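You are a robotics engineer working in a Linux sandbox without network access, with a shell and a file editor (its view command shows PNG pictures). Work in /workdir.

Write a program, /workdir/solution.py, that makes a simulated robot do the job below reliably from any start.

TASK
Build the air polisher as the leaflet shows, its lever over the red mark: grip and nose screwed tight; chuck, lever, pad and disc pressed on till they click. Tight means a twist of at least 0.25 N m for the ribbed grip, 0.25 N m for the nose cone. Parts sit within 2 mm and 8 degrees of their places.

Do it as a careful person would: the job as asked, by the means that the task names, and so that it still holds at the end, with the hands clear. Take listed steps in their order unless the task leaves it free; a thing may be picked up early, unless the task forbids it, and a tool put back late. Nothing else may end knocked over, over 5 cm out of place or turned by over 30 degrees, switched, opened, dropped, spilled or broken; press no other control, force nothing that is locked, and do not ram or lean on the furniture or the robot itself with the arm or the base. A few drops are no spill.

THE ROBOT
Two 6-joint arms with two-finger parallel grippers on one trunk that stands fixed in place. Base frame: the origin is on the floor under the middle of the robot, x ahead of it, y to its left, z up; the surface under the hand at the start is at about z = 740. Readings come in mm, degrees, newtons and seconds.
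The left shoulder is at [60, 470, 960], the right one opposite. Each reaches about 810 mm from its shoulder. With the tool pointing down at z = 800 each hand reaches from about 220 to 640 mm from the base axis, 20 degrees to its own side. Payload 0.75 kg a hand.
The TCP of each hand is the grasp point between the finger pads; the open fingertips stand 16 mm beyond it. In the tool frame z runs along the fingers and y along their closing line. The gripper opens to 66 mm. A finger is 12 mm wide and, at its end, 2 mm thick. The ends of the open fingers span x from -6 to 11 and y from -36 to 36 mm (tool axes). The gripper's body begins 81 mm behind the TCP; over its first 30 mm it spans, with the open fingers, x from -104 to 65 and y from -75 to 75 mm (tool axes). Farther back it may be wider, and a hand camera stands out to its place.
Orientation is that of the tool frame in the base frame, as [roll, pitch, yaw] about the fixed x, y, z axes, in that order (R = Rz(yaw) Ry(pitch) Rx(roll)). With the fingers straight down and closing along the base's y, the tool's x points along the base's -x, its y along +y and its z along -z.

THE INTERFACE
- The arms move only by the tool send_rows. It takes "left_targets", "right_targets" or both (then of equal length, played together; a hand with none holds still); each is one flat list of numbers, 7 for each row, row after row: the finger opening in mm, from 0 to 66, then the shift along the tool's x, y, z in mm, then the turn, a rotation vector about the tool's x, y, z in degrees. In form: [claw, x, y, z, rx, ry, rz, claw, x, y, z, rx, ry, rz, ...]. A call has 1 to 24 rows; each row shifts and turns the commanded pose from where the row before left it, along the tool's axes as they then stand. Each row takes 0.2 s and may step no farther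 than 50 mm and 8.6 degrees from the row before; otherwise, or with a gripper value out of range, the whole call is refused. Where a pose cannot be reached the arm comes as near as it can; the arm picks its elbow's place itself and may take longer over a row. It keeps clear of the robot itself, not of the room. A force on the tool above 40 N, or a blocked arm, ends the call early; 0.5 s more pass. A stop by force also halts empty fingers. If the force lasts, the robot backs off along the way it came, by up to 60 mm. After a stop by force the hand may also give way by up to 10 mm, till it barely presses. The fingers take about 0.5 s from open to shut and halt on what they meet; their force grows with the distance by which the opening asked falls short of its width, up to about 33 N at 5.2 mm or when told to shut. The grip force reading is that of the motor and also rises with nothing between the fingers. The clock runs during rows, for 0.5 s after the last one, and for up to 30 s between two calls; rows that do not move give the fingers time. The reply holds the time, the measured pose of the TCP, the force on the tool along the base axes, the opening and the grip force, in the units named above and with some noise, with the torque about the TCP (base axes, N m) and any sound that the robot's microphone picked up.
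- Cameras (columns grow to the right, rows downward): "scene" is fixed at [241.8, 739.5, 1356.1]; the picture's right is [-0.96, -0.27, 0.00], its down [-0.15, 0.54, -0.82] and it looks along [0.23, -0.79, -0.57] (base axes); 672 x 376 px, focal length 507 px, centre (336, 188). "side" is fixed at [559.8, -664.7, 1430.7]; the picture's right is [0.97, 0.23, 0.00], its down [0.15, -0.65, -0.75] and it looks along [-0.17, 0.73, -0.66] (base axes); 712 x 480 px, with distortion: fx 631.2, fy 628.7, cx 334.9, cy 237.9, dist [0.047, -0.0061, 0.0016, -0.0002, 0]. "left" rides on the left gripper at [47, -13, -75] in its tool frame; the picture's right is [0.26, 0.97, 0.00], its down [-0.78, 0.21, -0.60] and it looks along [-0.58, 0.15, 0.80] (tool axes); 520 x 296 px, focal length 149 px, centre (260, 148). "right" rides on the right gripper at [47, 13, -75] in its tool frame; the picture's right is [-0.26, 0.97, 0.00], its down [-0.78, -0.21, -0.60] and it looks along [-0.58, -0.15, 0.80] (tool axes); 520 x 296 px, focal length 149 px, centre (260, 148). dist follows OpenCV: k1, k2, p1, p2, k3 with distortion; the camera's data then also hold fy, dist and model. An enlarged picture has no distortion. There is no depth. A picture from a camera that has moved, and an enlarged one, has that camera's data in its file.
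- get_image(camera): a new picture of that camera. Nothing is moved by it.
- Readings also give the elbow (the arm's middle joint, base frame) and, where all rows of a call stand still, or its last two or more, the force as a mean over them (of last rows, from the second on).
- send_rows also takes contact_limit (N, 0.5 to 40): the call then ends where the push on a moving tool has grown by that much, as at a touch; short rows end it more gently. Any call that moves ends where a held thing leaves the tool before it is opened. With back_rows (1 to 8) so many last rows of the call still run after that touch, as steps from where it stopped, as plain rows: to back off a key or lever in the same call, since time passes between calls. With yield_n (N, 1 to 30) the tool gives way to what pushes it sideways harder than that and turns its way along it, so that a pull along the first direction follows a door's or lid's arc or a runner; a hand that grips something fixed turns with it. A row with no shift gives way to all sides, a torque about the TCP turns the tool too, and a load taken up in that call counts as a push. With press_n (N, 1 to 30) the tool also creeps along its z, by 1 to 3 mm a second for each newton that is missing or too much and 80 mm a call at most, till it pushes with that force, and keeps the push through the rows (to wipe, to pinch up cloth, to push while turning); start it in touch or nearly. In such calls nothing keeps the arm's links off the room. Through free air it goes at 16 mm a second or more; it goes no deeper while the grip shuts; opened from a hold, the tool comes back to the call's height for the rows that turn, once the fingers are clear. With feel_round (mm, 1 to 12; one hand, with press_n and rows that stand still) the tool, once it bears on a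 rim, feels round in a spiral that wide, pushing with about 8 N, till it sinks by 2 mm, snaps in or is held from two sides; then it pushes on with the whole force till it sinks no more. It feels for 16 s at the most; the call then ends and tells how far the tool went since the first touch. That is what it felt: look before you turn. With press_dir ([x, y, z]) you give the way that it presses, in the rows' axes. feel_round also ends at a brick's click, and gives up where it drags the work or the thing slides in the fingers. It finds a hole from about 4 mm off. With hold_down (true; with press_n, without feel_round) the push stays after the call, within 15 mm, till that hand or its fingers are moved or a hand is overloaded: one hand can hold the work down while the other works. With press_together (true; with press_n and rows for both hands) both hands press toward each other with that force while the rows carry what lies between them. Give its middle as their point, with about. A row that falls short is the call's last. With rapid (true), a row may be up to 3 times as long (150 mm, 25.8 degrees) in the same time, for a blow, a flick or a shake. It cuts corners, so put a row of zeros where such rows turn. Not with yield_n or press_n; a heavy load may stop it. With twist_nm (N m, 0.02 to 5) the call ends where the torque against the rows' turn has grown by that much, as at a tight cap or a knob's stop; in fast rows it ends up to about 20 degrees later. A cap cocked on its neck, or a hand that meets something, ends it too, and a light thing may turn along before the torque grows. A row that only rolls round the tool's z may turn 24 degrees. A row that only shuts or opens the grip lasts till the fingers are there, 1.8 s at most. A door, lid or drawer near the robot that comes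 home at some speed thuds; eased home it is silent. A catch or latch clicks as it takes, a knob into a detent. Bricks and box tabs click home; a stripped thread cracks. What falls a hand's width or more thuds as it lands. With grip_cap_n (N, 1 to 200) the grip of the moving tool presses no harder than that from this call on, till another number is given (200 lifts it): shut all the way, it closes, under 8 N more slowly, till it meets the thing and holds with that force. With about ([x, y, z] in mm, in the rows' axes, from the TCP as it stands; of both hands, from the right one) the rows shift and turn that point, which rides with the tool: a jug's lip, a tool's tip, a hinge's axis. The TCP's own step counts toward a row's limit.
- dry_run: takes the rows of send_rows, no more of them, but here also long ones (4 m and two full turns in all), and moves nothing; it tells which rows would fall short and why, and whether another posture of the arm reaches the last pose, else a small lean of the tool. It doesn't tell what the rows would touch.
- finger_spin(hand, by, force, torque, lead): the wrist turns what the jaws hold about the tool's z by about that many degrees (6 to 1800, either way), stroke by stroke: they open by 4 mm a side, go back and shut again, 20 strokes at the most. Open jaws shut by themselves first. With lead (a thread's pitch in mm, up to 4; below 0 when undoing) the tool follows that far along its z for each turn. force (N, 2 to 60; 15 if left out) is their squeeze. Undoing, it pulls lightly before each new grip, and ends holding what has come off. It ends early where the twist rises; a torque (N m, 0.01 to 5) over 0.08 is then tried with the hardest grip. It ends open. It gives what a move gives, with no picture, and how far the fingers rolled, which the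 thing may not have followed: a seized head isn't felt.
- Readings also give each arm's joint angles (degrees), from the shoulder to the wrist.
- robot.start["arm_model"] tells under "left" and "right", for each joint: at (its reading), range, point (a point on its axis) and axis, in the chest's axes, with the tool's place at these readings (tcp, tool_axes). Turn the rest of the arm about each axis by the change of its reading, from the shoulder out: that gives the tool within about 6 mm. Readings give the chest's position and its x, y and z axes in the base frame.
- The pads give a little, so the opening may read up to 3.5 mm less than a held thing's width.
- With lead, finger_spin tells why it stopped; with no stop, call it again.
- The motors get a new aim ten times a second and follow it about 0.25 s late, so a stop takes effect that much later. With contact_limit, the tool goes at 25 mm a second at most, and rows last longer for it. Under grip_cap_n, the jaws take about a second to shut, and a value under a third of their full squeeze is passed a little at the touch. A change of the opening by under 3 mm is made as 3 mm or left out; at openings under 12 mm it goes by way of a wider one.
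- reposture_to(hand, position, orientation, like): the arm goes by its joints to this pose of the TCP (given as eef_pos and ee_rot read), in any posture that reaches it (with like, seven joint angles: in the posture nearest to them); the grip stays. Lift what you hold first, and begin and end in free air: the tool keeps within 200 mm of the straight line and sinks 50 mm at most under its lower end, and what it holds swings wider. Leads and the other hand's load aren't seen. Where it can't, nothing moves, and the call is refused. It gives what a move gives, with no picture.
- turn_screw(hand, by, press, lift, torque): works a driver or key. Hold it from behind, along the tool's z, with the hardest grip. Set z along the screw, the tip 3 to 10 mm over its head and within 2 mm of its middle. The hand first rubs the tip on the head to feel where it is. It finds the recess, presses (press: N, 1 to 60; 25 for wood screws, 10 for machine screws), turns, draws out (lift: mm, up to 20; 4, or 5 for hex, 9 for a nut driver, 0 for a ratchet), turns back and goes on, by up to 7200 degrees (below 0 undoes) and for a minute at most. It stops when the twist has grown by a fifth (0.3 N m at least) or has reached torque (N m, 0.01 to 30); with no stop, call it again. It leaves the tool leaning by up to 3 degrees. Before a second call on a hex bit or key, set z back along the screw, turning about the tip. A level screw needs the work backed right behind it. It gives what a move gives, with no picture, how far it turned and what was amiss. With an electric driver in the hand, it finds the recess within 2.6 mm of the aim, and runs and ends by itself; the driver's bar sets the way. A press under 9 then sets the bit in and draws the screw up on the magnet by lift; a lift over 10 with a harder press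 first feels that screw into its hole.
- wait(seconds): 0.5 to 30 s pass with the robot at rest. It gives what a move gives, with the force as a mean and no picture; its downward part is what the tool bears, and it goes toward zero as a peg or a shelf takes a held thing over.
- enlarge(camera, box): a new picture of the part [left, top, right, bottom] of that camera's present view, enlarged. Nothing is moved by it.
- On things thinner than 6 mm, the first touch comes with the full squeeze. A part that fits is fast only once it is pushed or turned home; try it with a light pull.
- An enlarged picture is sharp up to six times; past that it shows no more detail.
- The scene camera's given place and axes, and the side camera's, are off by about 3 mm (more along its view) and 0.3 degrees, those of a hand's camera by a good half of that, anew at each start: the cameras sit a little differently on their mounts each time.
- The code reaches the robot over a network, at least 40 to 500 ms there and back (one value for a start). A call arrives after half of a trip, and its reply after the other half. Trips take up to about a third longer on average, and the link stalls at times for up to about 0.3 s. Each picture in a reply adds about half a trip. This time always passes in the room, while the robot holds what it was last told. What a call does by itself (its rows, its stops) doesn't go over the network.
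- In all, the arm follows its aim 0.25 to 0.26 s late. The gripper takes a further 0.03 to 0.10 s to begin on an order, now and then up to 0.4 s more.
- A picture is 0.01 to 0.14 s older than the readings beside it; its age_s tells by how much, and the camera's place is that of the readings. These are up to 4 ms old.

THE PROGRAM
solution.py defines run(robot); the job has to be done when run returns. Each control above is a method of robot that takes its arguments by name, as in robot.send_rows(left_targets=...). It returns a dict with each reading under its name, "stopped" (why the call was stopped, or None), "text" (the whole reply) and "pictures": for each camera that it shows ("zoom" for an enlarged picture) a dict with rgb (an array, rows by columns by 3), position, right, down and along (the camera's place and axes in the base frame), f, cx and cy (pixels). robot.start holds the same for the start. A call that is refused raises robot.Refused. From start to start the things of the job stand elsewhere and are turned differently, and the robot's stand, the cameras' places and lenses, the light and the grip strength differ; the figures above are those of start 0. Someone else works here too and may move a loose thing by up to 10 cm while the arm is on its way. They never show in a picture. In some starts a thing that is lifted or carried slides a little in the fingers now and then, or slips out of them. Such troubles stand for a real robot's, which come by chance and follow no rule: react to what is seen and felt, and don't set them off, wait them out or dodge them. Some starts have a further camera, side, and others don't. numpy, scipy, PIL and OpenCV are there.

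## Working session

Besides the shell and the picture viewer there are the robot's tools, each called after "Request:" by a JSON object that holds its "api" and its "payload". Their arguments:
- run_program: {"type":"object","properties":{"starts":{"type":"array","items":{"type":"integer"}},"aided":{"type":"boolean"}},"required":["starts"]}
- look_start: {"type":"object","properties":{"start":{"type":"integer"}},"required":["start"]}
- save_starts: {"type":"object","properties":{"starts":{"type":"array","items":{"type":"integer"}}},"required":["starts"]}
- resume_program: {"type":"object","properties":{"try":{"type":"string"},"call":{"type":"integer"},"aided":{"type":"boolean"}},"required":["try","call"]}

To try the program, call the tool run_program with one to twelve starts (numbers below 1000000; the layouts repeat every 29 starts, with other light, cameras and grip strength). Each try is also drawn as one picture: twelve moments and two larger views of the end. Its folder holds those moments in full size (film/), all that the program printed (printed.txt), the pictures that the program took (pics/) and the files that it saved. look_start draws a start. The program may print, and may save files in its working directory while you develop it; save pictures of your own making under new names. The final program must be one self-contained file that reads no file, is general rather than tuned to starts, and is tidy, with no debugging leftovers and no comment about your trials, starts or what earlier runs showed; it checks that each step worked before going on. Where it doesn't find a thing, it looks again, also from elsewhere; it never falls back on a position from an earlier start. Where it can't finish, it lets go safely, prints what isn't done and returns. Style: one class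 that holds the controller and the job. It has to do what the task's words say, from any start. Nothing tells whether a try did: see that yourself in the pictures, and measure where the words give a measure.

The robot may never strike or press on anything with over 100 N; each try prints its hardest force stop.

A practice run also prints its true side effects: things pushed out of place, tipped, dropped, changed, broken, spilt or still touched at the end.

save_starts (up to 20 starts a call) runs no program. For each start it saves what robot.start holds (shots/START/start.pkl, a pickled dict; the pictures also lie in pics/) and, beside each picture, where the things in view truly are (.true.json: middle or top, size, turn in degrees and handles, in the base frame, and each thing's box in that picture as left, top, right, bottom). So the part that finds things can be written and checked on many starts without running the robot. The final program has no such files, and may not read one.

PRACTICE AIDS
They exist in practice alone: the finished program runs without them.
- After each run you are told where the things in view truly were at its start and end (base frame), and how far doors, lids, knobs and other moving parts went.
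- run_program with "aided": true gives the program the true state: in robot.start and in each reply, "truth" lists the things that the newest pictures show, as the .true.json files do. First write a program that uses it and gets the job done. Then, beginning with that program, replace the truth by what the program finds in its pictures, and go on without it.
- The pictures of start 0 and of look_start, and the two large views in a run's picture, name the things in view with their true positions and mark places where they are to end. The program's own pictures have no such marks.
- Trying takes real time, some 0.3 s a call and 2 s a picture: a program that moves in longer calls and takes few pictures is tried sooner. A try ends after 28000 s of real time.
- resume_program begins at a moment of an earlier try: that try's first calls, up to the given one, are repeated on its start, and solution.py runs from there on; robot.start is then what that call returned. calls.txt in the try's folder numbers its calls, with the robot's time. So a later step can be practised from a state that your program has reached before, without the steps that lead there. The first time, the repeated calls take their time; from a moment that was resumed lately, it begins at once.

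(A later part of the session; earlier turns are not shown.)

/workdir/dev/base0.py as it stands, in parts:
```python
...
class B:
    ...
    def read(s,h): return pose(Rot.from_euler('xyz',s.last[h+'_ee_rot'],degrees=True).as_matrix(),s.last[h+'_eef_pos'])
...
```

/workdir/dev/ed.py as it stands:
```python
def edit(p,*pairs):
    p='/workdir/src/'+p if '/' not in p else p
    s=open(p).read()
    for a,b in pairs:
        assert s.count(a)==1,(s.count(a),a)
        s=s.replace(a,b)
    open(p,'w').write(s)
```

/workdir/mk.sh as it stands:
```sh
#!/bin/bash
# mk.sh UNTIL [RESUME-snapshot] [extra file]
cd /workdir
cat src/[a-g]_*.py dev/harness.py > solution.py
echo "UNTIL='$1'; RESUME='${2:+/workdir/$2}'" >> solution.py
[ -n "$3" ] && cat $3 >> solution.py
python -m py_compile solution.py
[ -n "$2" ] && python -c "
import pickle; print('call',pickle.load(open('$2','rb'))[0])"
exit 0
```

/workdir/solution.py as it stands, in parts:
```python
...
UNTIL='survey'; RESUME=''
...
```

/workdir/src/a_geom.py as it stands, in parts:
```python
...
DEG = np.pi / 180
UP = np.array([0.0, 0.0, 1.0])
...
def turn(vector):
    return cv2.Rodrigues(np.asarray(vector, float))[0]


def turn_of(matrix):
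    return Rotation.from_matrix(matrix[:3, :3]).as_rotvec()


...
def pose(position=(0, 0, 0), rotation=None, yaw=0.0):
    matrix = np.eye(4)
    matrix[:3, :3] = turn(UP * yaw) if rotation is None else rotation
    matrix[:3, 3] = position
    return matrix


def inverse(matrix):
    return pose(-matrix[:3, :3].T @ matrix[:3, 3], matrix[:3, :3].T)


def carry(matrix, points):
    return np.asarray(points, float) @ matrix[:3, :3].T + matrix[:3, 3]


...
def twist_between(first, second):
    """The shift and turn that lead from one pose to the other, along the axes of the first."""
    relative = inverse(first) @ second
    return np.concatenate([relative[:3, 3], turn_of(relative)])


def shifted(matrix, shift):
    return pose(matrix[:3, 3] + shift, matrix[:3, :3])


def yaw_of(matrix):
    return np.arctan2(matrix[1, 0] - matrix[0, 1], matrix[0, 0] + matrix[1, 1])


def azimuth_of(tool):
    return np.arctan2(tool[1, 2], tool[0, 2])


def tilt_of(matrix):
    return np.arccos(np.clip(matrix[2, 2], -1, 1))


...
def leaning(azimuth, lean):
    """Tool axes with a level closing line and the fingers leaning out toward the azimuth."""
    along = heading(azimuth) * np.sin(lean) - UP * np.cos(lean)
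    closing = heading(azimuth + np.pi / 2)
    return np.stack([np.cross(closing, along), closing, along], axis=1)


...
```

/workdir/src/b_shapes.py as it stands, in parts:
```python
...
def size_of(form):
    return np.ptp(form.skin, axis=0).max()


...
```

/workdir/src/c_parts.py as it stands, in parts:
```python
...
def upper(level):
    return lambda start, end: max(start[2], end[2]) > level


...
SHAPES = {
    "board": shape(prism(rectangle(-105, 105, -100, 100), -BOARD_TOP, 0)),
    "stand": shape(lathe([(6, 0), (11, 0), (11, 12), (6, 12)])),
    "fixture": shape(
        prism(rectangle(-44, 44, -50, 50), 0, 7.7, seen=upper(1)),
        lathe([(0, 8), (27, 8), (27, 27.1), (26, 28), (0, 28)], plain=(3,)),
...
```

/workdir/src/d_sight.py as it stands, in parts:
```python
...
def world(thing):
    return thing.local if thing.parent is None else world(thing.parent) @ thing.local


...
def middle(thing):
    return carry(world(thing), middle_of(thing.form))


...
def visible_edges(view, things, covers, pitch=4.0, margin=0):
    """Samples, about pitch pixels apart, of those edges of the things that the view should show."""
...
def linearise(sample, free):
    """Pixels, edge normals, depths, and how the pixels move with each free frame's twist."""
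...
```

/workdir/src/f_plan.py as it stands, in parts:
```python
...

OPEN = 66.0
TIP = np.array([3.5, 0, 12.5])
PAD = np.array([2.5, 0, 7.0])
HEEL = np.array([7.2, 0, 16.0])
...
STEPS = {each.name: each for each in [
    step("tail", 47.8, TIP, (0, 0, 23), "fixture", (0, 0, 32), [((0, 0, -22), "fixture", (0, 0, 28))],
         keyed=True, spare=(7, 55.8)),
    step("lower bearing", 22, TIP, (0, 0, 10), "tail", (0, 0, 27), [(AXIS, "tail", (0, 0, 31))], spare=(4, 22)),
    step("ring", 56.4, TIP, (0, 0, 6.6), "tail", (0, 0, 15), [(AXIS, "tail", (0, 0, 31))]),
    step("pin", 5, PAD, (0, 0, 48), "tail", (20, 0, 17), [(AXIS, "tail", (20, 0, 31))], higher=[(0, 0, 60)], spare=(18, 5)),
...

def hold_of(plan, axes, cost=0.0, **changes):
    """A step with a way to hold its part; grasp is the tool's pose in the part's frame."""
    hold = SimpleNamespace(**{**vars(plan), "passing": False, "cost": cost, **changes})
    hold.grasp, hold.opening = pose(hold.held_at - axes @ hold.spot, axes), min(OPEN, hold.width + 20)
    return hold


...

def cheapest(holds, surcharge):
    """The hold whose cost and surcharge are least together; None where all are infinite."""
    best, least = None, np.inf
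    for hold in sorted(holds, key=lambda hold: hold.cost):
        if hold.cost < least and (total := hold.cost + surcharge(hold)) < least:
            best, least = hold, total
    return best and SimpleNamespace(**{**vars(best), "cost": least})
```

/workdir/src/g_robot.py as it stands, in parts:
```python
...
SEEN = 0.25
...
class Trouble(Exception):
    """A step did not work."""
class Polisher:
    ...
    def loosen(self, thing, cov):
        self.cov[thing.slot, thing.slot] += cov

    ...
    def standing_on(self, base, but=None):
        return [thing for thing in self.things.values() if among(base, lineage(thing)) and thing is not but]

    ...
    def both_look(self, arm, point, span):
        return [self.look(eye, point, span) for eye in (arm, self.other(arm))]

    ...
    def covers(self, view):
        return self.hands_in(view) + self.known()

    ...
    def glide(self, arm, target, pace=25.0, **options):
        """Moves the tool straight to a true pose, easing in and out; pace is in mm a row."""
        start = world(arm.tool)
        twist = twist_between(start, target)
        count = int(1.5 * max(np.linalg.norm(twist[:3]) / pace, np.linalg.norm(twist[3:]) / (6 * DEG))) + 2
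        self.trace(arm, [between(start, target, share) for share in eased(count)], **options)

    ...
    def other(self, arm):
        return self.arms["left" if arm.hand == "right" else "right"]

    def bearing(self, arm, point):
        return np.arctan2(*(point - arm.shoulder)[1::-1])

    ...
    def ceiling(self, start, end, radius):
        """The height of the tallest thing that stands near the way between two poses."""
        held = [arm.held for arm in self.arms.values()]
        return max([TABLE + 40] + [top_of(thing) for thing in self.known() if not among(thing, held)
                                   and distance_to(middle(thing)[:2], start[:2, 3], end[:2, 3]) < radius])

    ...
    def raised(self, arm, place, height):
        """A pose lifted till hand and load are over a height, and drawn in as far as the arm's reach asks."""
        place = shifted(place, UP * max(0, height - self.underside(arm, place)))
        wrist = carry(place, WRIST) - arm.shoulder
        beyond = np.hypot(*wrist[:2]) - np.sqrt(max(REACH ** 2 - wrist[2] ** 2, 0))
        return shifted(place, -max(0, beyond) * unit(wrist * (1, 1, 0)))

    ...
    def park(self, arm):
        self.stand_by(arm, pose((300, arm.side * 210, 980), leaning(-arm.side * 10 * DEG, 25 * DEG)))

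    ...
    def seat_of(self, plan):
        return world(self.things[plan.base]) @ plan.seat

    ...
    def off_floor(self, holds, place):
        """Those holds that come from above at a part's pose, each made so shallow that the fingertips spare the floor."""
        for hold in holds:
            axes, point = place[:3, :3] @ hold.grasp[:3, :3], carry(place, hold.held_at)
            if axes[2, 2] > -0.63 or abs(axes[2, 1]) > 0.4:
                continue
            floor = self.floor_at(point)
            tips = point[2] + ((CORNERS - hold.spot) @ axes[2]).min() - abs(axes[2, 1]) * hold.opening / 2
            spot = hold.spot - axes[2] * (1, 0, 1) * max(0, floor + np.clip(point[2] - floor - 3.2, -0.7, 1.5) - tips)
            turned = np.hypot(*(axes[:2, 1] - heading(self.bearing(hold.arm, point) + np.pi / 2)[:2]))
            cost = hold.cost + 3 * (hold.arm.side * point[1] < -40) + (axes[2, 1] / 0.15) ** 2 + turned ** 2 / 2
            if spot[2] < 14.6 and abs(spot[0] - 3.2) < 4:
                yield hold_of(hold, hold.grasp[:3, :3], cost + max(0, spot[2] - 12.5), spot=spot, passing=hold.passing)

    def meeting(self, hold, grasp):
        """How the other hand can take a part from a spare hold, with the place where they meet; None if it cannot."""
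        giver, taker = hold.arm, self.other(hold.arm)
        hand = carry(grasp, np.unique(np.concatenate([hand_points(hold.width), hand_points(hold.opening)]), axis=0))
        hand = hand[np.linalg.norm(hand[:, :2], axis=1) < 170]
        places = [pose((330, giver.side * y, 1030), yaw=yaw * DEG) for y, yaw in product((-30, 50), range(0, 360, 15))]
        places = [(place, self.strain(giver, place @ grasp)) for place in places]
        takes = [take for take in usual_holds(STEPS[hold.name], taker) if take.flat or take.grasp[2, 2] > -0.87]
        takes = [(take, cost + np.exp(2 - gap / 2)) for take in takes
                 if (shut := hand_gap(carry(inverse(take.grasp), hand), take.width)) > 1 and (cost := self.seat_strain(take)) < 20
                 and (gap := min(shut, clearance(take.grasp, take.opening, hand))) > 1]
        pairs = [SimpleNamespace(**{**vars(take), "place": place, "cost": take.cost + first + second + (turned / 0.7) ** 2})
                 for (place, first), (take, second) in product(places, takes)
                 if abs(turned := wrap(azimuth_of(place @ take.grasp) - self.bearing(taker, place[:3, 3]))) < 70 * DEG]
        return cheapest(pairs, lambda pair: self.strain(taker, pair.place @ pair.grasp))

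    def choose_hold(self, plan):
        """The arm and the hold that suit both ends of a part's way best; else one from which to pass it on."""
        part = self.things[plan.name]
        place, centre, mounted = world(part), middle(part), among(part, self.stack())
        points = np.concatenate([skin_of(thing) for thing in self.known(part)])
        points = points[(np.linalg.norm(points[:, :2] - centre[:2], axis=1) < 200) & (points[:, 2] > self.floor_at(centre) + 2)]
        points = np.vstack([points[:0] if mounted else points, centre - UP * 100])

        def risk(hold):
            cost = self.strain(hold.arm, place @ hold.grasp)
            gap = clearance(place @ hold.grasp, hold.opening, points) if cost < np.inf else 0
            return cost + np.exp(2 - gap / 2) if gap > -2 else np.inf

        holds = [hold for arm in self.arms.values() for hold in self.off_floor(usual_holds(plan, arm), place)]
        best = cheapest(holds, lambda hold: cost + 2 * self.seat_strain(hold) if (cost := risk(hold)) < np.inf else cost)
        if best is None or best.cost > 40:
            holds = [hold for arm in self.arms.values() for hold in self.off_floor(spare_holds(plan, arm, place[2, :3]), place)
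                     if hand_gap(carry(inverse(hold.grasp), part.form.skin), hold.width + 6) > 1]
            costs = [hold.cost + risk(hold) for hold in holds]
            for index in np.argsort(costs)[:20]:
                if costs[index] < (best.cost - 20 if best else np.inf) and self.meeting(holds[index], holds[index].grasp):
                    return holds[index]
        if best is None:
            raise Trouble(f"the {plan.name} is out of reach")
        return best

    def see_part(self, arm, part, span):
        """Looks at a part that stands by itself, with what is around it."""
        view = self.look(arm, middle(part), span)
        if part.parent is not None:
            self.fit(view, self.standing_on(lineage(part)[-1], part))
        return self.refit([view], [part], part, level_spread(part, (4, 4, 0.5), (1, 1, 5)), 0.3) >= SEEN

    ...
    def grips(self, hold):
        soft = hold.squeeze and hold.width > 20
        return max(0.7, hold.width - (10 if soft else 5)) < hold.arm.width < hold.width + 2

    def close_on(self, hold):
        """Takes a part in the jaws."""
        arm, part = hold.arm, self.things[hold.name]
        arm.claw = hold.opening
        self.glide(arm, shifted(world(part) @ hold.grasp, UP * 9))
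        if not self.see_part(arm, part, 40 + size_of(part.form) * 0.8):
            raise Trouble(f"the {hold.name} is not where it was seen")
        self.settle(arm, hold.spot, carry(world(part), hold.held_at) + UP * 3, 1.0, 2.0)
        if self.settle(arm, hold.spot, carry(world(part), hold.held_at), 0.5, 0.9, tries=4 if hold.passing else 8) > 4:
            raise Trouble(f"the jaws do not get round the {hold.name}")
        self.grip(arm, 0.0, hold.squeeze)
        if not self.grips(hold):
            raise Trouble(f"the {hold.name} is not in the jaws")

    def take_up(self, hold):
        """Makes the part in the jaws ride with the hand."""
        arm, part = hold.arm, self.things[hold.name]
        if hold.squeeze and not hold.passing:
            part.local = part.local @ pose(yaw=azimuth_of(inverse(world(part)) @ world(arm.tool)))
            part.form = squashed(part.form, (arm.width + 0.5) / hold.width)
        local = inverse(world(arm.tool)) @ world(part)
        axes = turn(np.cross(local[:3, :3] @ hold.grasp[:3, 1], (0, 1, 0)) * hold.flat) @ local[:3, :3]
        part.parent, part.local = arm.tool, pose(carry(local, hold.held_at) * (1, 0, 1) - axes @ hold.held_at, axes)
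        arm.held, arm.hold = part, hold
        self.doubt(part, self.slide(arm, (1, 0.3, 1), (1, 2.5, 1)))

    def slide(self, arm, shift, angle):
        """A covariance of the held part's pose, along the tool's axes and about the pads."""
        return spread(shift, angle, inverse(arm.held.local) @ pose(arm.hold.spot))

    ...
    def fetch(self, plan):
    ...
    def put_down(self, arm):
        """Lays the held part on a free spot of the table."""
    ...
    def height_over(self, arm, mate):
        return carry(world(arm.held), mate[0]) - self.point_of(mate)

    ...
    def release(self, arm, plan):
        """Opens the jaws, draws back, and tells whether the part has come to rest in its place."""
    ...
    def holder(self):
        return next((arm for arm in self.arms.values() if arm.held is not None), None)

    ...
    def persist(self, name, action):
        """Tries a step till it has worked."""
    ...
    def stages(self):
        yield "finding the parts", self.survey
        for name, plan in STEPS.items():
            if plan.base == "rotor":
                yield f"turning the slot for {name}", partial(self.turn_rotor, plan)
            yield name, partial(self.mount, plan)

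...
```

```bash
cd /workdir && python - <<'E'
exec(open('/workdir/dev/ed.py').read())
s=open('src/f_plan.py').read()
a=s.index('def hold_of'); b=s.index('def cheapest')
s=s[:a]+'''def hold_of(plan, axes, **changes):
    """A step with a way to hold its part: grasp is the tool's pose in the part's frame, room how far the jaws open past it."""
    hold = SimpleNamespace(**{"passing": False, "cost": 0.0, "room": 20, **vars(plan), **changes})
    hold.grasp, hold.opening = pose(hold.held_at - axes @ hold.spot, axes), min(OPEN, hold.width + hold.room)
    return hold


def usual_holds(plan, arm):
    """The holds from which a part can be put in."""
    azimuths = np.array((0, 180)[:1 + plan.name.startswith("vane")] if plan.flat else range(0, 360, 10)) * DEG
    return [hold_of(plan, leaning(azimuth, lean * DEG), arm=arm, held_at=np.multiply(point, (np.cos(azimuth), 1, 1)),
                    room=room, cost=((lean - 30) / 15) ** 2 + 2 * rank + 6 * (room < 20))
            for azimuth, lean, (rank, point), room in product(azimuths, range(20, 46, 5), enumerate([plan.held_at, *plan.higher]), ROOMS)]


def spare_holds(plan, arm, up):
    """Holds from any side, for a part whose frame has the given way up; the other hand has to take it from them."""
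    azimuths = np.arange(0, 360, 15) * DEG + (0 if plan.flat else np.arctan2(up[1], up[0]))
    return [hold_of(plan, leaning(azimuth, lean * DEG) @ turn(UP * roll), arm=arm, passing=True, spot=spot, room=room,
                    held_at=UP * plan.spare[0], width=plan.width if plan.flat and abs(np.sin(azimuth)) < 0.5 else plan.spare[1],
                    cost=2 * (spot is TIP) + 3 * (room < 20) + 8 * plan.flat * abs(np.sin(2 * azimuth)))
            for azimuth, lean, roll, spot, room in product(azimuths, range(15, 180, 15), (0, np.pi), (PAD, TIP), ROOMS)
            if not plan.flat or abs(np.sin(2 * azimuth)) < 0.6]


'''+s[b:]
s=s.replace("OPEN = 66.0\n","OPEN = 66.0\nROOMS = (20, 9)\n")
open('src/f_plan.py','w').write(s)
edit('g_robot.py',
("abs(axes[2, 1]) > 0.4:","abs(axes[2, 1]) > 0.55:"),
("yield hold_of(hold, hold.grasp[:3, :3], cost + max(0, spot[2] - 12.5), spot=spot, passing=hold.passing)","yield hold_of(hold, hold.grasp[:3, :3], cost=cost + max(0, spot[2] - 12.5), spot=spot)"),
("turn(np.cross(local[:3, :3] @ hold.grasp[:3, 1], (0, 1, 0))","turn(np.cross(local[:3, :3] @ np.rint(hold.grasp[:3, 1]), (0, 1, 0))"),
("if take.flat or take.grasp[2, 2] > -0.87]","if take.room == ROOMS[0] and take.grasp[2, 2] > -0.87]"),
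('''        arm.claw = hold.opening
        self.glide(arm, shifted(world(part) @ hold.grasp, UP * 9))
        if not self.see_part(arm, part, 40 + size_of(part.form) * 0.8):
            raise Trouble(f"the {hold.name} is not where it was seen")
''','''        arm.claw, narrow = hold.opening, hold.room < ROOMS[0]
        self.glide(arm, self.raised(arm, shifted(world(part) @ hold.grasp, UP * (9 + 12 * narrow)), 0))
        if not self.see_part(arm, part, 40 + size_of(part.form) * 0.8):
            raise Trouble(f"the {hold.name} is not where it was seen")
        if narrow:
            self.settle(arm, hold.spot, carry(world(part), hold.held_at) + UP * 14, 1.0, 2.0)
'''),
('''            costs = [hold.cost + risk(hold) for hold in holds]
            for index in np.argsort(costs)[:20]:
                if costs[index] < (best.cost - 20 if best else np.inf) and self.meeting(holds[index], holds[index].grasp):
                    return holds[index]
''','''            ranked = sorted(((hold.cost + risk(hold), index) for index, hold in enumerate(holds)))
            for cost, index in ranked[:30]:
                if cost < (best.cost - 20 if best else np.inf) and self.meeting(holds[index], holds[index].grasp):
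                    return holds[index]
'''))
E
cat > dev/harness.py <<'E'
# ---- development harness
import pickle, os, time, traceback, sys
np.set_printoptions(precision=2, suppress=True, linewidth=400)
class Counted:
    def __init__(s, robot, n): s.r, s.n, s.start, s.Refused = robot, n, robot.start, robot.Refused
    def __getattr__(s, k):
        f = getattr(s.r, k)
        def call(**a):
            r = f(**a); s.n += 1
            extra = [l for l in r['text'].split('\n') if not l.startswith(('time', 'left_', 'right_', 'chest', 'truth', 'stops so far', 'left joints', 'right joints'))]
            if k not in ('enlarge', 'get_image') and extra: say('   #%d' % s.n, ' | '.join(extra)[:300])
            return r
        return call
LOG = open('log.txt', 'w')
_print = print
def say(*a):
    _print(*a, file=LOG, flush=True)
def print(*a):
    say('!!', *a); _print(*a)
_agreement = agreement; LAST = []
def agreement(samples):
    r = _agreement(samples); LAST[:] = [samples, r]; return r
class Dev(Polisher):
    quiet = 0
    def draw(self, view, things):
        ss = visible_edges(view, things, self.covers(view))
        if not hasattr(view, 'dev'):
            view.dev = cv2.resize(np.ascontiguousarray(view.rgb[..., ::-1]), None, fx=2, fy=2, interpolation=cv2.INTER_CUBIC)
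            os.makedirs('ov', exist_ok=True)
            pickle.dump(dict(rgb=view.rgb, f=view.f, centre=view.centre, camera=world(view.camera), things={k: (t.kind, world(t)) for k, t in self.things.items()},
                         fingers=[world(f) for a in self.arms.values() for f in a.fingers], tools=[world(a.tool) for a in self.arms.values()]), open('ov/%04d.pkl' % view.n, 'wb'))
        for s in ss:
            for p, g in zip(linearise(s, [])[0], _agreement([s])):
                cv2.circle(view.dev, tuple(int(x) for x in np.rint(p * 2 + .5)), 1, (0, 255, 0) if g > .3 else (255, 0, 255), -1)
        cv2.imwrite('ov/%04d.jpg' % view.n, view.dev, [1, 88])
        a = _agreement(ss)
        return '#%d%s n=%d %.2f' % (view.n, view.hand, len(a), a.mean() if len(a) else 0)
    def names(self, things): return ','.join(t.name for t in things) if len(things) < 3 else things[0].name + '+%d' % (len(things) - 1)
    def fit(self, view, things, *a, **k):
        r = super().fit(view, things, *a, **k)
        if not self.quiet and things: say('      fit', self.names(things), self.draw(view, things), '' if r >= SEEN else 'X %.2f' % r)
        return r
    def adopt(self, outcomes):
        b = super().adopt(outcomes); self.last = (len(outcomes), [o is b for o in outcomes].index(True), [int(o.evidence) for o in outcomes]); return b
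    def refit(self, views, things, *a):
        self.quiet += 1
        try: r = super().refit(views, things, *a)
        finally: self.quiet -= 1
        say('      refit', self.names(things), *[self.draw(v, things) for v in views], '' if self.last[0] == 1 else ('WIDE' if self.last[1] else 'kept', self.last[2]), '' if r >= SEEN else 'X'); return r
    def pick_guess(self, views, root, *a, **k):
        self.quiet += 1
        try: r = super().pick_guess(views, root, *a, **k)
        finally: self.quiet -= 1
        say('      guess', root.name, *[self.draw(v, self.standing_on(root)) for v in views], self.last[1], self.last[2], 'at', middle(root).round(), 'tilt %.0f yaw %.0f' % (tilt_of(world(root)) / DEG, yaw_of(world(root)) / DEG)); return r
    def look(self, arm, *a):
        v = super().look(arm, *a); v.n = self.robot.n; v.hand = arm.hand[0].upper(); return v
    def settle(self, arm, point, goal, *a, **k):
        n = self.robot.n; r = super().settle(arm, point, goal, *a, **k)
        say('    settle', self.robot.n - n, 'calls', carry(world(arm.tool), point) - goal); return r
    def steer(self, arm, point, goal, *a, **k):
        g = carry(world(arm.tool), point) - goal; super().steer(arm, point, goal, *a, **k)
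        say('        steer #%d' % self.robot.n, arm.hand[0], g.round(1), '->', (carry(world(arm.tool), point) - goal).round(1), 'F', self.reply[arm.hand + '_wrist_force'])
    def grip(self, arm, claw, *a, **k):
        r = super().grip(arm, claw, *a, **k); say('    grip #%d' % self.robot.n, arm.hand[0], round(claw, 1), arm.width); return r
    def travel(self, arm, target, *a):
        super().travel(arm, target, *a); say('    travel #%d' % self.robot.n, arm.hand[0], target[:3, 3].round(), 'off', (world(arm.tool) - target)[:3, 3].round(), 'q', (arm.angles / DEG).round())
    def choose_hold(self, plan):
        t = time.time(); h = super().choose_hold(plan); P = world(self.things[plan.name]) @ h.grasp
        say('   hold', h.arm.hand, 'PASS' * h.passing, 'cost %.1f lean %.0f az %.0f world-lean %.0f' % (h.cost, 180 - tilt_of(h.grasp) / DEG, azimuth_of(h.grasp) / DEG, 180 - tilt_of(P) / DEG), 'at', h.held_at, 'spot', h.spot.round(1), 'room', h.room, '%.0fs' % (time.time() - t)); return h
    def see_held(self, arm, views):
        a = arm.held.local; super().see_held(arm, views); b = arm.held.local
        d, r = carry(b, arm.hold.held_at) - carry(a, arm.hold.held_at), turn_of(b @ inverse(a)) / DEG
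        if np.abs(d).max() > 1.5 or np.abs(r).max() > 3: say('    SLID', d, r)
    def enter(self, arm, mate):
        say('   enter', mate[1]); super().enter(arm, mate); say('   in', self.height_over(arm, mate))
    def insert(self, arm, plan):
        super().insert(arm, plan); say('   down', (inverse(self.seat_of(plan)) @ world(arm.held))[:3, 3], self.reply[arm.hand + '_wrist_force'])
    def is_seated(self, plan):
        off = inverse(self.seat_of(plan)) @ world(self.things[plan.name]); r = super().is_seated(plan)
        say('  placed', plan.name, off[:3, 3], turn_of(off) / DEG, r, 'tail yaw %.1f' % (yaw_of(self.things['tail'].local) / DEG)); return r
    def is_sunk(self, *a):
        r = super().is_sunk(*a); say('  sunk', r); return r
    def twist_on(self, arm, plan):
        r = super().twist_on(arm, plan); say('    twist #%d %.2f az %.0f' % (self.robot.n, r, azimuth_of(world(arm.tool)) / DEG), (carry(world(arm.tool), plan.spot) - carry(self.seat_of(plan), plan.held_at)).round(1), self.reply[arm.hand + '_wrist_force']); return r
    def see_lift(self, arm, plan):
        r = super().see_lift(arm, plan); say('   lift %.1f' % r); return r
    def press(self, arm, point, limit):
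        a = carry(world(arm.tool), point); n = self.robot.n; super().press(arm, point, limit); say('   press', limit, self.robot.n - n, 'calls', (carry(world(arm.tool), point) - a).round(1), 'clicked', self.clicked)
    def seek(self, part):
        say('  SEEK', part.name, middle(part).round()); t = time.time(); super().seek(part); say('  FOUND', middle(part).round(1), 'tilt %.0f' % (tilt_of(world(part)) / DEG), '%.0fs' % (time.time() - t))
    def pass_on(self, giver):
        say('  PASS ON'); r = super().pass_on(giver); say('  PASSED'); return r
def run(robot):
    t0 = time.time(); name = None
    if RESUME:
        n, state = pickle.load(open(RESUME, 'rb')); job = Dev.__new__(Dev); job.__dict__.update(state); job.robot = Counted(robot, n)
        for t in job.things.values(): t.form = SHAPES[t.kind]
    else:
        job = Dev(Counted(robot, 0)); job.done = []
    def snap(name):
        job.done.append(name)
        pickle.dump((job.robot.n, {k: v for k, v in job.__dict__.items() if k != 'robot'}), open('snap_%s.pkl' % name.replace(' ', '_'), 'wb'))
    job.mark = None
    try:
        for name, stage in job.stages():
            name = name.replace('finding the parts', 'survey').replace('turning the slot for', 'turn')
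            if UNTIL in job.done: break
            if name in job.done: continue
            say('== %s at call %d, time %.0f, real %.0f' % (name, job.robot.n, job.reply['time'], time.time() - t0))
            if not job.persist(name, stage):
                print('GAVE UP', name); break
            snap(name)
            if name == 'survey':
                say('   offsets', *[(a.offsets / DEG).round(1) for a in job.arms.values()])
                for k in ('left board', 'right board', 'fixture'): say('  ', k, world(job.things[k])[:3, 3], round(yaw_of(world(job.things[k])) / DEG, 1))
        if AFTER: AFTER(job)
        if UNTIL == 'all': say('== withdraw at call', job.robot.n); job.persist('withdraw', job.withdraw)
    except Exception:
        print('FAILED in', name, traceback.format_exc()[-700:])
    print('done', job.done[-1:], 'calls', job.robot.n, 'real', round(time.time() - t0))
AFTER = None
E
cat > dev/x2.py <<'E'
def AFTER(job):
    """drop a part on purpose, recover it up to a usual hold, then lay it down"""
    key = int(abs(job.robot.start['left_eef_pos'][0] * 10 + job.robot.start['right_eef_pos'][1] * 10)); rng = np.random.default_rng(key)
    for name in rng.permutation(DROPS)[:COUNT]:
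        plan = STEPS[name]; part = job.things[name]; say('== drop %s at call %d' % (name, job.robot.n))
        def drop():
            arm = job.holder() or job.fetch(plan); P = world(arm.tool)
            job.glide(arm, job.raised(arm, P, 790))
            to = shifted(world(arm.tool), rng.uniform(0, 0.5) * (np.array([470, 0, 0]) - P[:3, 3]) * (1, 1, 0))
            job.travel(arm, job.raised(arm, to @ pose(rotation=turn(rng.normal(0, 0.07, 3))), job.ceiling(to, to, 130) + 20))
            job.grip(arm, arm.width + 12); job.grip(arm, 0.0); return True
        def regain():
            arm = job.holder()
            if arm is not None and not job.grips(arm.hold): job.release(arm, plan)
            arm = job.holder() or job.fetch(plan)
            if arm.hold.passing: arm = job.pass_on(arm)
            job.park(job.other(arm))
            T = pose((380, arm.side * 60, 900), yaw=job.bearing(arm, np.array([380, arm.side * 60, 0])) - azimuth_of(inverse(part.local))) @ inverse(part.local)
            job.travel(arm, T); job.loosen(part, job.slide(arm, (1.5, 0.2, 1.5), (0.5, 3, 0.5)))
            job.see_held(arm, job.both_look(arm, middle(part), 50 + size_of(part.form)))
            say('  HELD', twist_between(arm.hold.grasp, inverse(part.local))[:3], twist_between(arm.hold.grasp, inverse(part.local))[3:] / DEG); return True
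        ok = job.persist(name, drop) and job.persist(name, regain)
        print('RESULT', name, ok)
        if job.holder() is not None:
            job.persist('down', lambda: job.put_down(job.holder()) or True)
        part.lost = False if ok else True
DROPS = ['rotor', 'pin', 'vane 1', 'lever', 'tail', 'cylinder', 'chuck', 'pad', 'grip', 'spacer', 'disc', 'nose']; COUNT = 2
E
export OMP_NUM_THREADS=1; (timeout 270 python dev/fall.py pin,rotor 10 > /tmp/r0 2>&1 & timeout 270 python dev/fall.py vane_2,lever 10 > /tmp/r1 2>&1; wait); cat /tmp/r0 /tmp/r1; ./mk.sh survey "" dev/x2.py
```

```text
pin 90 lP3 X(160 160 0 gap -99/-99 at 610,22) lP6 lP3 lP6 lP3 lP3 lP5 lP4 lP8 5s
rotor 90 lP3 lP3 lP3 lP3 lP5 lP2 lP3 lP2 lP4 l26 3s
rotor 102 lP6 lP3 lP3 lP3 lP5 lP2 lP3 lP7 lP3 lP5 4s
vane 2 90 lP6 X(56 56 10 gap -3/-4 at 561,144) lP5 lP5 lP7 lP6 lP5 lP7 lP7 lP5 1s
vane 2 90 lP3 lP4 lP3 lP6 l14 lP5 lP4 l27 l6 l17 1s
lever 90 rP10 rP6 X(248 220 0 gap -99/-99 at 634,-135) rP10 rP5 X(248 220 0 gap -99/-99 at 603,-115) rP6 rP9 rP6 rP6 1s
lever 90 X(248 220 6 gap -8/-8 at 554,-30) rP9 rP11 X(248 220 1 gap -15/-15 at 599,-41) X(248 220 0 gap -99/-99 at 651,-64) rP9 rP11 rP13 rP13 rP13 1s
lever 84 X(88 88 22 gap -3/-3 at 518,-66) rP5 rP4 rP4 rP4 rP3 X(88 88 6 gap -12/-12 at 575,-36) rP7 X(88 88 0 gap -99/-99 at 618,-85) rP5 1s
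lever 100 rP8 X(96 96 0 gap -99/-99 at 567,-40) rP10 X(96 96 0 gap -99/-99 at 577,-83) rP9 rP10 rP10 rP8 X(96 96 0 gap -99/-99 at 611,-95) X(96 96 22 gap -2/-1 at 473,-65) 1s
```

Request:
{"api": "run_program", "payload": {"starts": [7,10,1,3,4,6]}}

```text
start 7: the program ran to its end; ended at 232 s after 115 calls; force stops 0; side effects: none; picture: runs/032_start7/film.png
truly, at the start (base frame, mm): tail head middle [413.0, -180.0, 771.0], turned -69.0 degrees; exhaust ring middle [459.0, -312.0, 760.0], turned -69.0 degrees; locating pin middle [566.0, 154.0, 779.0], turned -67.0 degrees; ball bearing middle [402.0, 149.0, 762.0], turned -67.0 degrees; end plate middle [375.0, 218.0, 760.0], turned -67.0 degrees; ball bearing middle [451.0, 169.0, 762.0], turned -67.0 degrees; end plate middle [443.0, 246.0, 760.0], turned -67.0 degrees; motor cylinder middle [513.0, 275.0, 776.0], turned -67.0 degrees; rotor middle [540.0, 206.0, 796.0], turned -67.0 degrees; vane middle [424.0, 95.0, 765.0], turned -67.0 degrees; vane middle [457.0, 109.0, 765.0], turned -67.0 degrees; vane middle [490.0, 123.0, 765.0], turned -67.0 degrees; vane middle [524.0, 137.0, 765.0], turned -67.0 degrees; shaft spacer middle [494.0, 187.0, 764.0], turned -67.0 degrees; ribbed grip middle [600.0, -254.0, 794.0], turned -69.0 degrees; nose cone middle [505.0, -187.0, 771.0], turned -69.0 degrees
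truly, at the end (base frame, mm): tail head middle [413.0, -180.0, 771.0], turned -69.0 degrees; exhaust ring middle [459.0, -312.0, 760.0], turned -69.0 degrees; locating pin middle [566.0, 154.0, 779.0], turned -67.0 degrees; ball bearing middle [402.0, 149.0, 762.0], turned -67.0 degrees; end plate middle [375.0, 218.0, 760.0], turned -67.0 degrees; ball bearing middle [451.0, 169.0, 762.0], turned -67.0 degrees; end plate middle [443.0, 246.0, 760.0], turned -67.0 degrees; motor cylinder middle [513.0, 275.0, 776.0], turned -67.0 degrees; rotor middle [540.0, 206.0, 796.0], turned -67.0 degrees; vane middle [396.0, 327.0, 760.0], turned -22.0 degrees; vane middle [457.0, 109.0, 765.0], turned -67.0 degrees; vane middle [490.0, 123.0, 765.0], turned -67.0 degrees; vane middle [524.0, 137.0, 765.0], turned -67.0 degrees; shaft spacer middle [494.0, 187.0, 764.0], turned -67.0 degrees; ribbed grip middle [600.0, -254.0, 794.0], turned -69.0 degrees; nose cone middle [505.0, -187.0, 771.0], turned -69.0 degrees
RESULT vane 1 True
spacer: the spacer is out of reach; trying again
spacer: the spacer is out of reach; trying again
spacer: the spacer is out of reach; trying again
spacer: the spacer is out of reach; trying again
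spacer: the spacer is out of reach; trying again
spacer: the spacer is out of reach; trying again
spacer: the spacer is out of reach; trying again
spacer: the spacer is out of reach; trying again
RESULT spacer False
done ['survey'] calls 115 real 278

start 10: the program ran to its end; ended at 95 s after 90 calls; force stops 0; side effects: dg nose is still touched; picture: runs/032_start10/film.png
truly, at the start (base frame, mm): tail head middle [368.0, -113.0, 771.0], turned -125.0 degrees; exhaust ring middle [285.0, -226.0, 760.0], turned -125.0 degrees; locating pin middle [638.0, 130.0, 779.0], turned -91.0 degrees; ball bearing middle [486.0, 192.0, 762.0], turned -91.0 degrees; end plate middle [490.0, 266.0, 760.0], turned -91.0 degrees; ball bearing middle [540.0, 191.0, 762.0], turned -91.0 degrees; end plate middle [564.0, 264.0, 760.0], turned -91.0 degrees; motor cylinder middle [640.0, 262.0, 776.0], turned -91.0 degrees; rotor middle [636.0, 188.0, 796.0], turned -91.0 degrees; vane middle [484.0, 134.0, 765.0], turned -91.0 degrees; vane middle [520.0, 133.0, 765.0], turned -91.0 degrees; vane middle [556.0, 132.0, 765.0], turned -91.0 degrees; vane middle [592.0, 131.0, 765.0], turned -91.0 degrees; shaft spacer middle [586.0, 190.0, 764.0], turned -91.0 degrees; ribbed grip middle [412.0, -309.0, 794.0], turned -125.0 degrees; nose cone middle [414.0, -194.0, 771.0], turned -125.0 degrees
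truly, at the end (base frame, mm): tail head middle [368.0, -113.0, 771.0], turned -125.0 degrees; exhaust ring middle [285.0, -226.0, 760.0], turned -125.0 degrees; locating pin middle [638.0, 130.0, 779.0], turned -91.0 degrees; ball bearing middle [486.0, 192.0, 762.0], turned -91.0 degrees; end plate middle [490.0, 266.0, 760.0], turned -91.0 degrees; ball bearing middle [540.0, 191.0, 762.0], turned -91.0 degrees; end plate middle [564.0, 264.0, 760.0], turned -91.0 degrees; motor cylinder middle [640.0, 262.0, 776.0], turned -91.0 degrees; rotor middle [636.0, 188.0, 796.0], turned -91.0 degrees; vane middle [484.0, 134.0, 765.0], turned -91.0 degrees; vane middle [520.0, 133.0, 765.0], turned -91.0 degrees; vane middle [556.0, 132.0, 765.0], turned -91.0 degrees; vane middle [592.0, 131.0, 765.0], turned -91.0 degrees; shaft spacer middle [586.0, 190.0, 764.0], turned -91.0 degrees; ribbed grip middle [412.0, -309.0, 794.0], turned -125.0 degrees; nose cone middle [433.0, -108.0, 854.0], turned -125.0 degrees
 number from 0 to 66; trying again
nose: send_rows was refused: 68.0 is not a number from 0 to 66; trying again
nose: send_rows was refused: 68.0 is not a number from 0 to 66; trying again
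nose: send_rows was refused: 68.0 is not a number from 0 to 66; trying again
nose: send_rows was refused: 68.0 is not a number from 0 to 66; trying again
nose: send_rows was refused: 68.0 is not a number from 0 to 66; trying again
nose: send_rows was refused: 68.0 is not a number from 0 to 66; trying again
nose: send_rows was refused: 68.0 is not a number from 0 to 66; trying again
RESULT nose False
down: send_rows was refused: 68.0 is not a number from 0 to 66; trying again
down: send_rows was refused: 68.0 is not a number from 0 to 66; trying again
down: send_rows was refused: 68.0 is not a number from 0 to 66; trying again
down: send_rows was refused: 68.0 is not a number from 0 to 66; trying again
down: send_rows was refused: 68.0 is not a number from 0 to 66; trying again
down: send_rows was refused: 68.0 is not a number from 0 to 66; trying again
down: send_rows was refused: 68.0 is not a number from 0 to 66; trying again
down: send_rows was refused: 68.0 is not a number from 0 to 66; trying again
rotor: send_rows was refused: 68.0 is not a number from 0 to 66; trying again
rotor: send_rows was refused: 68.0 is not a number from 0 to 66; trying again
rotor: send_rows was refused: 68.0 is not a number from 0 to 66; trying again
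rotor: send_rows was refused: 68.0 is not a number from 0 to 66; trying again
rotor: send_rows was refused: 68.0 is not a number from 0 to 66; trying again
rotor: send_rows was refused: 68.0 is not a number from 0 to 66; trying again
rotor: send_rows was refused: 68.0 is not a number from 0 to 66; trying again
rotor: send_rows was refused: 68.0 is not a number from 0 to 66; trying again
RESULT rotor False
down: send_rows was refused: 68.0 is not a number from 0 to 66; trying again
down: send_rows was refused: 68.0 is not a number from 0 to 66; trying again
down: send_rows was refused: 68.0 is not a number from 0 to 66; trying again
down: send_rows was refused: 68.0 is not a number from 0 to 66; trying again
down: send_rows was refused: 68.0 is not a number from 0 to 66; trying again
down: send_rows was refused: 68.0 is not a number from 0 to 66; trying again
down: send_rows was refused: 68.0 is not a number from 0 to 66; trying again
down: send_rows was refused: 68.0 is not a number from 0 to 66; trying again
done ['survey'] calls 58 real 92

start 1: the program ran to its end; ended at 71 s after 86 calls; force stops 0; side effects: dg nose is still touched; picture: runs/032_start1/film.png
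truly, at the start (base frame, mm): tail head middle [423.0, -149.0, 771.0], turned -81.0 degrees; exhaust ring middle [440.0, -288.0, 760.0], turned -81.0 degrees; locating pin middle [528.0, 123.0, 779.0], turned -81.0 degrees; ball bearing middle [367.0, 156.0, 762.0], turned -81.0 degrees; end plate middle [358.0, 230.0, 760.0], turned -81.0 degrees; ball bearing middle [421.0, 165.0, 762.0], turned -81.0 degrees; end plate middle [431.0, 241.0, 760.0], turned -81.0 degrees; motor cylinder middle [506.0, 253.0, 776.0], turned -81.0 degrees; rotor middle [516.0, 179.0, 796.0], turned -81.0 degrees; vane middle [376.0, 99.0, 765.0], turned -81.0 degrees; vane middle [412.0, 105.0, 765.0], turned -81.0 degrees; vane middle [447.0, 110.0, 765.0], turned -81.0 degrees; vane middle [483.0, 116.0, 765.0], turned -81.0 degrees; shaft spacer middle [466.0, 172.0, 764.0], turned -81.0 degrees; ribbed grip middle [589.0, -260.0, 794.0], turned -81.0 degrees; nose cone middle [511.0, -175.0, 771.0], turned -81.0 degrees
truly, at the end (base frame, mm): tail head middle [423.0, -149.0, 771.0], turned -81.0 degrees; exhaust ring middle [440.0, -288.0, 760.0], turned -81.0 degrees; locating pin middle [528.0, 123.0, 779.0], turned -81.0 degrees; ball bearing middle [367.0, 156.0, 762.0], turned -81.0 degrees; end plate middle [358.0, 230.0, 760.0], turned -81.0 degrees; ball bearing middle [421.0, 165.0, 762.0], turned -81.0 degrees; end plate middle [431.0, 241.0, 760.0], turned -81.0 degrees; motor cylinder middle [506.0, 253.0, 776.0], turned -81.0 degrees; rotor middle [516.0, 179.0, 796.0], turned -81.0 degrees; vane middle [376.0, 99.0, 765.0], turned -81.0 degrees; vane middle [412.0, 105.0, 765.0], turned -81.0 degrees; vane middle [447.0, 110.0, 765.0], turned -81.0 degrees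; vane middle [483.0, 116.0, 765.0], turned -81.0 degrees; shaft spacer middle [466.0, 172.0, 764.0], turned -81.0 degrees; ribbed grip middle [589.0, -260.0, 794.0], turned -81.0 degrees; nose cone middle [506.0, -166.0, 865.0], turned -77.0 degrees
 number from 0 to 66; trying again
nose: send_rows was refused: 68.4 is not a number from 0 to 66; trying again
nose: send_rows was refused: 68.4 is not a number from 0 to 66; trying again
nose: send_rows was refused: 68.4 is not a number from 0 to 66; trying again
nose: send_rows was refused: 68.4 is not a number from 0 to 66; trying again
nose: send_rows was refused: 68.4 is not a number from 0 to 66; trying again
nose: send_rows was refused: 68.4 is not a number from 0 to 66; trying again
nose: send_rows was refused: 68.4 is not a number from 0 to 66; trying again
RESULT nose False
down: send_rows was refused: 68.4 is not a number from 0 to 66; trying again
down: send_rows was refused: 68.4 is not a number from 0 to 66; trying again
down: send_rows was refused: 68.4 is not a number from 0 to 66; trying again
down: send_rows was refused: 68.4 is not a number from 0 to 66; trying again
down: send_rows was refused: 68.4 is not a number from 0 to 66; trying again
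down: send_rows was refused: 68.4 is not a number from 0 to 66; trying again
down: send_rows was refused: 68.4 is not a number from 0 to 66; trying again
down: send_rows was refused: 68.4 is not a number from 0 to 66; trying again
lever: send_rows was refused: 68.4 is not a number from 0 to 66; trying again
lever: send_rows was refused: 68.4 is not a number from 0 to 66; trying again
lever: send_rows was refused: 68.4 is not a number from 0 to 66; trying again
lever: send_rows was refused: 68.4 is not a number from 0 to 66; trying again
lever: send_rows was refused: 68.4 is not a number from 0 to 66; trying again
lever: send_rows was refused: 68.4 is not a number from 0 to 66; trying again
lever: send_rows was refused: 68.4 is not a number from 0 to 66; trying again
lever: send_rows was refused: 68.4 is not a number from 0 to 66; trying again
RESULT lever False
down: send_rows was refused: 68.4 is not a number from 0 to 66; trying again
down: send_rows was refused: 68.4 is not a number from 0 to 66; trying again
down: send_rows was refused: 68.4 is not a number from 0 to 66; trying again
down: send_rows was refused: 68.4 is not a number from 0 to 66; trying again
down: send_rows was refused: 68.4 is not a number from 0 to 66; trying again
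down: send_rows was refused: 68.4 is not a number from 0 to 66; trying again
down: send_rows was refused: 68.4 is not a number from 0 to 66; trying again
down: send_rows was refused: 68.4 is not a number from 0 to 66; trying again
done ['survey'] calls 54 real 79

start 3: the program ran to its end; ended at 296 s after 197 calls; force stops 0; side effects: none; picture: runs/032_start3/film.png
truly, at the start (base frame, mm): tail head middle [419.0, -134.0, 771.0], turned -116.0 degrees; exhaust ring middle [354.0, -258.0, 760.0], turned -116.0 degrees; locating pin middle [599.0, 193.0, 779.0], turned -66.0 degrees; ball bearing middle [435.0, 184.0, 762.0], turned -66.0 degrees; end plate middle [407.0, 253.0, 760.0], turned -66.0 degrees; ball bearing middle [485.0, 206.0, 762.0], turned -66.0 degrees; end plate middle [475.0, 283.0, 760.0], turned -66.0 degrees; motor cylinder middle [545.0, 313.0, 776.0], turned -66.0 degrees; rotor middle [573.0, 245.0, 796.0], turned -66.0 degrees; vane middle [458.0, 131.0, 765.0], turned -66.0 degrees; vane middle [491.0, 146.0, 765.0], turned -66.0 degrees; vane middle [524.0, 160.0, 765.0], turned -66.0 degrees; vane middle [557.0, 175.0, 765.0], turned -66.0 degrees; shaft spacer middle [527.0, 225.0, 764.0], turned -66.0 degrees; ribbed grip middle [492.0, -321.0, 794.0], turned -116.0 degrees; nose cone middle [477.0, -206.0, 771.0], turned -116.0 degrees
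truly, at the end (base frame, mm): tail head middle [421.0, -133.0, 771.0], turned -124.0 degrees; exhaust ring middle [354.0, -258.0, 760.0], turned -116.0 degrees; locating pin middle [600.0, 193.0, 779.0], turned -66.0 degrees; ball bearing middle [430.0, 184.0, 762.0], turned -68.0 degrees; end plate middle [407.0, 253.0, 760.0], turned -66.0 degrees; ball bearing middle [502.0, 250.0, 762.0], turned -51.0 degrees; end plate middle [475.0, 283.0, 760.0], turned -66.0 degrees; motor cylinder middle [363.0, 78.0, 760.0], turned 97.0 degrees; rotor middle [573.0, 245.0, 796.0], turned -66.0 degrees; vane middle [458.0, 131.0, 765.0], turned -66.0 degrees; vane middle [490.0, 145.0, 765.0], turned -66.0 degrees; vane middle [641.0, 126.0, 741.0], turned 30.0 degrees; vane middle [557.0, 175.0, 765.0], turned -66.0 degrees; shaft spacer middle [527.0, 224.0, 764.0], turned -66.0 degrees; ribbed grip middle [492.0, -321.0, 794.0], turned -116.0 degrees; nose cone middle [477.0, -207.0, 771.0], turned -116.0 degrees
cylinder: the jaws do not get round the cylinder; trying again
RESULT cylinder True
RESULT chuck True
done ['survey'] calls 197 real 366

start 4: the program ran to its end; ended at 429 s after 262 calls; force stops 0; side effects: none; picture: runs/032_start4/film.png
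truly, at the start (base frame, mm): tail head middle [446.0, -184.0, 771.0], turned -60.0 degrees; exhaust ring middle [512.0, -308.0, 760.0], turned -60.0 degrees; locating pin middle [617.0, 144.0, 779.0], turned -77.0 degrees; ball bearing middle [454.0, 167.0, 762.0], turned -77.0 degrees; end plate middle [439.0, 240.0, 760.0], turned -77.0 degrees; ball bearing middle [506.0, 179.0, 762.0], turned -77.0 degrees; end plate middle [511.0, 256.0, 760.0], turned -77.0 degrees; motor cylinder middle [586.0, 273.0, 776.0], turned -77.0 degrees; rotor middle [600.0, 200.0, 796.0], turned -77.0 degrees; vane middle [466.0, 110.0, 765.0], turned -77.0 degrees; vane middle [502.0, 118.0, 765.0], turned -77.0 degrees; vane middle [537.0, 126.0, 765.0], turned -77.0 degrees; vane middle [572.0, 134.0, 765.0], turned -77.0 degrees; shaft spacer middle [551.0, 189.0, 764.0], turned -77.0 degrees; ribbed grip middle [642.0, -228.0, 794.0], turned -60.0 degrees; nose cone middle [538.0, -177.0, 771.0], turned -60.0 degrees
truly, at the end (base frame, mm): tail head middle [429.0, -159.0, 780.0], turned -58.0 degrees; exhaust ring middle [512.0, -308.0, 760.0], turned -60.0 degrees; locating pin middle [617.0, 144.0, 779.0], turned -77.0 degrees; ball bearing middle [454.0, 167.0, 762.0], turned -77.0 degrees; end plate middle [439.0, 240.0, 760.0], turned -77.0 degrees; ball bearing middle [506.0, 179.0, 762.0], turned -77.0 degrees; end plate middle [511.0, 256.0, 760.0], turned -77.0 degrees; motor cylinder middle [586.0, 273.0, 776.0], turned -77.0 degrees; rotor middle [600.0, 200.0, 796.0], turned -77.0 degrees; vane middle [466.0, 110.0, 765.0], turned -77.0 degrees; vane middle [502.0, 118.0, 765.0], turned -77.0 degrees; vane middle [537.0, 126.0, 765.0], turned -77.0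 degrees; vane middle [572.0, 134.0, 765.0], turned -77.0 degrees; shaft spacer middle [551.0, 189.0, 764.0], turned -77.0 degrees; ribbed grip middle [642.0, -228.0, 794.0], turned -60.0 degrees; nose cone middle [538.0, -177.0, 771.0], turned -60.0 degrees
tail: a place is out of the right arm's reach; trying again
tail: a place is out of the right arm's reach; trying again
tail: a place is out of the right arm's reach; trying again
tail: a place is out of the right arm's reach; trying again
tail: a place is out of the right arm's reach; trying again
tail: a place is out of the right arm's reach; trying again
tail: a place is out of the right arm's reach; trying again
tail: a place is out of the right arm's reach; trying again
RESULT tail False
lever: the jaws do not get round the lever; trying again
lever: the jaws do not get round the lever; trying again
lever: the jaws do not get round the lever; trying again
lever: the jaws do not get round the lever; trying again
lever: the jaws do not get round the lever; trying again
lever: the jaws do not get round the lever; trying again
lever: the jaws do not get round the lever; trying again
lever: the jaws do not get round the lever; trying again
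RESULT lever False
done ['survey'] calls 262 real 376

start 6: the program ran to its end; ended at 70 s after 87 calls; force stops 0; side effects: dg grip is still touched; picture: runs/032_start6/film.png
truly, at the start (base frame, mm): tail head middle [431.0, -137.0, 771.0], turned -70.0 degrees; exhaust ring middle [474.0, -270.0, 760.0], turned -70.0 degrees; locating pin middle [596.0, 161.0, 779.0], turned -82.0 degrees; ball bearing middle [436.0, 197.0, 762.0], turned -82.0 degrees; end plate middle [428.0, 271.0, 760.0], turned -82.0 degrees; ball bearing middle [489.0, 205.0, 762.0], turned -82.0 degrees; end plate middle [501.0, 281.0, 760.0], turned -82.0 degrees; motor cylinder middle [576.0, 291.0, 776.0], turned -82.0 degrees; rotor middle [584.0, 218.0, 796.0], turned -82.0 degrees; vane middle [443.0, 140.0, 765.0], turned -82.0 degrees; vane middle [479.0, 145.0, 765.0], turned -82.0 degrees; vane middle [515.0, 150.0, 765.0], turned -82.0 degrees; vane middle [550.0, 154.0, 765.0], turned -82.0 degrees; shaft spacer middle [535.0, 211.0, 764.0], turned -82.0 degrees; ribbed grip middle [615.0, -215.0, 794.0], turned -70.0 degrees; nose cone middle [523.0, -146.0, 771.0], turned -70.0 degrees
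truly, at the end (base frame, mm): tail head middle [431.0, -137.0, 771.0], turned -70.0 degrees; exhaust ring middle [474.0, -270.0, 760.0], turned -70.0 degrees; locating pin middle [596.0, 161.0, 779.0], turned -82.0 degrees; ball bearing middle [436.0, 197.0, 762.0], turned -82.0 degrees; end plate middle [428.0, 271.0, 760.0], turned -82.0 degrees; ball bearing middle [489.0, 205.0, 762.0], turned -82.0 degrees; end plate middle [501.0, 281.0, 760.0], turned -82.0 degrees; motor cylinder middle [576.0, 291.0, 776.0], turned -82.0 degrees; rotor middle [584.0, 218.0, 796.0], turned -82.0 degrees; vane middle [443.0, 140.0, 765.0], turned -82.0 degrees; vane middle [479.0, 145.0, 765.0], turned -82.0 degrees; vane middle [515.0, 150.0, 765.0], turned -82.0 degrees; vane middle [550.0, 154.0, 765.0], turned -82.0 degrees; shaft spacer middle [535.0, 211.0, 764.0], turned -82.0 degrees; ribbed grip middle [595.0, -185.0, 884.0], turned -65.0 degrees; nose cone middle [523.0, -146.0, 771.0], turned -70.0 degrees
rom 0 to 66; trying again
grip: send_rows was refused: 67.2 is not a number from 0 to 66; trying again
grip: send_rows was refused: 67.2 is not a number from 0 to 66; trying again
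grip: send_rows was refused: 67.2 is not a number from 0 to 66; trying again
grip: send_rows was refused: 67.2 is not a number from 0 to 66; trying again
grip: send_rows was refused: 67.2 is not a number from 0 to 66; trying again
grip: send_rows was refused: 67.2 is not a number from 0 to 66; trying again
grip: send_rows was refused: 67.2 is not a number from 0 to 66; trying again
RESULT grip False
down: send_rows was refused: 67.2 is not a number from 0 to 66; trying again
down: send_rows was refused: 67.2 is not a number from 0 to 66; trying again
down: send_rows was refused: 67.2 is not a number from 0 to 66; trying again
down: send_rows was refused: 67.2 is not a number from 0 to 66; trying again
down: send_rows was refused: 67.2 is not a number from 0 to 66; trying again
down: send_rows was refused: 67.2 is not a number from 0 to 66; trying again
down: send_rows was refused: 67.2 is not a number from 0 to 66; trying again
down: send_rows was refused: 67.2 is not a number from 0 to 66; trying again
vane 1: send_rows was refused: 67.2 is not a number from 0 to 66; trying again
vane 1: send_rows was refused: 67.2 is not a number from 0 to 66; trying again
vane 1: send_rows was refused: 67.2 is not a number from 0 to 66; trying again
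vane 1: send_rows was refused: 67.2 is not a number from 0 to 66; trying again
vane 1: send_rows was refused: 67.2 is not a number from 0 to 66; trying again
vane 1: send_rows was refused: 67.2 is not a number from 0 to 66; trying again
vane 1: send_rows was refused: 67.2 is not a number from 0 to 66; trying again
vane 1: send_rows was refused: 67.2 is not a number from 0 to 66; trying again
RESULT vane 1 False
down: send_rows was refused: 67.2 is not a number from 0 to 66; trying again
down: send_rows was refused: 67.2 is not a number from 0 to 66; trying again
down: send_rows was refused: 67.2 is not a number from 0 to 66; trying again
down: send_rows was refused: 67.2 is not a number from 0 to 66; trying again
down: send_rows was refused: 67.2 is not a number from 0 to 66; trying again
down: send_rows was refused: 67.2 is not a number from 0 to 66; trying again
down: send_rows was refused: 67.2 is not a number from 0 to 66; trying again
down: send_rows was refused: 67.2 is not a number from 0 to 66; trying again
done ['survey'] calls 55 real 76
```

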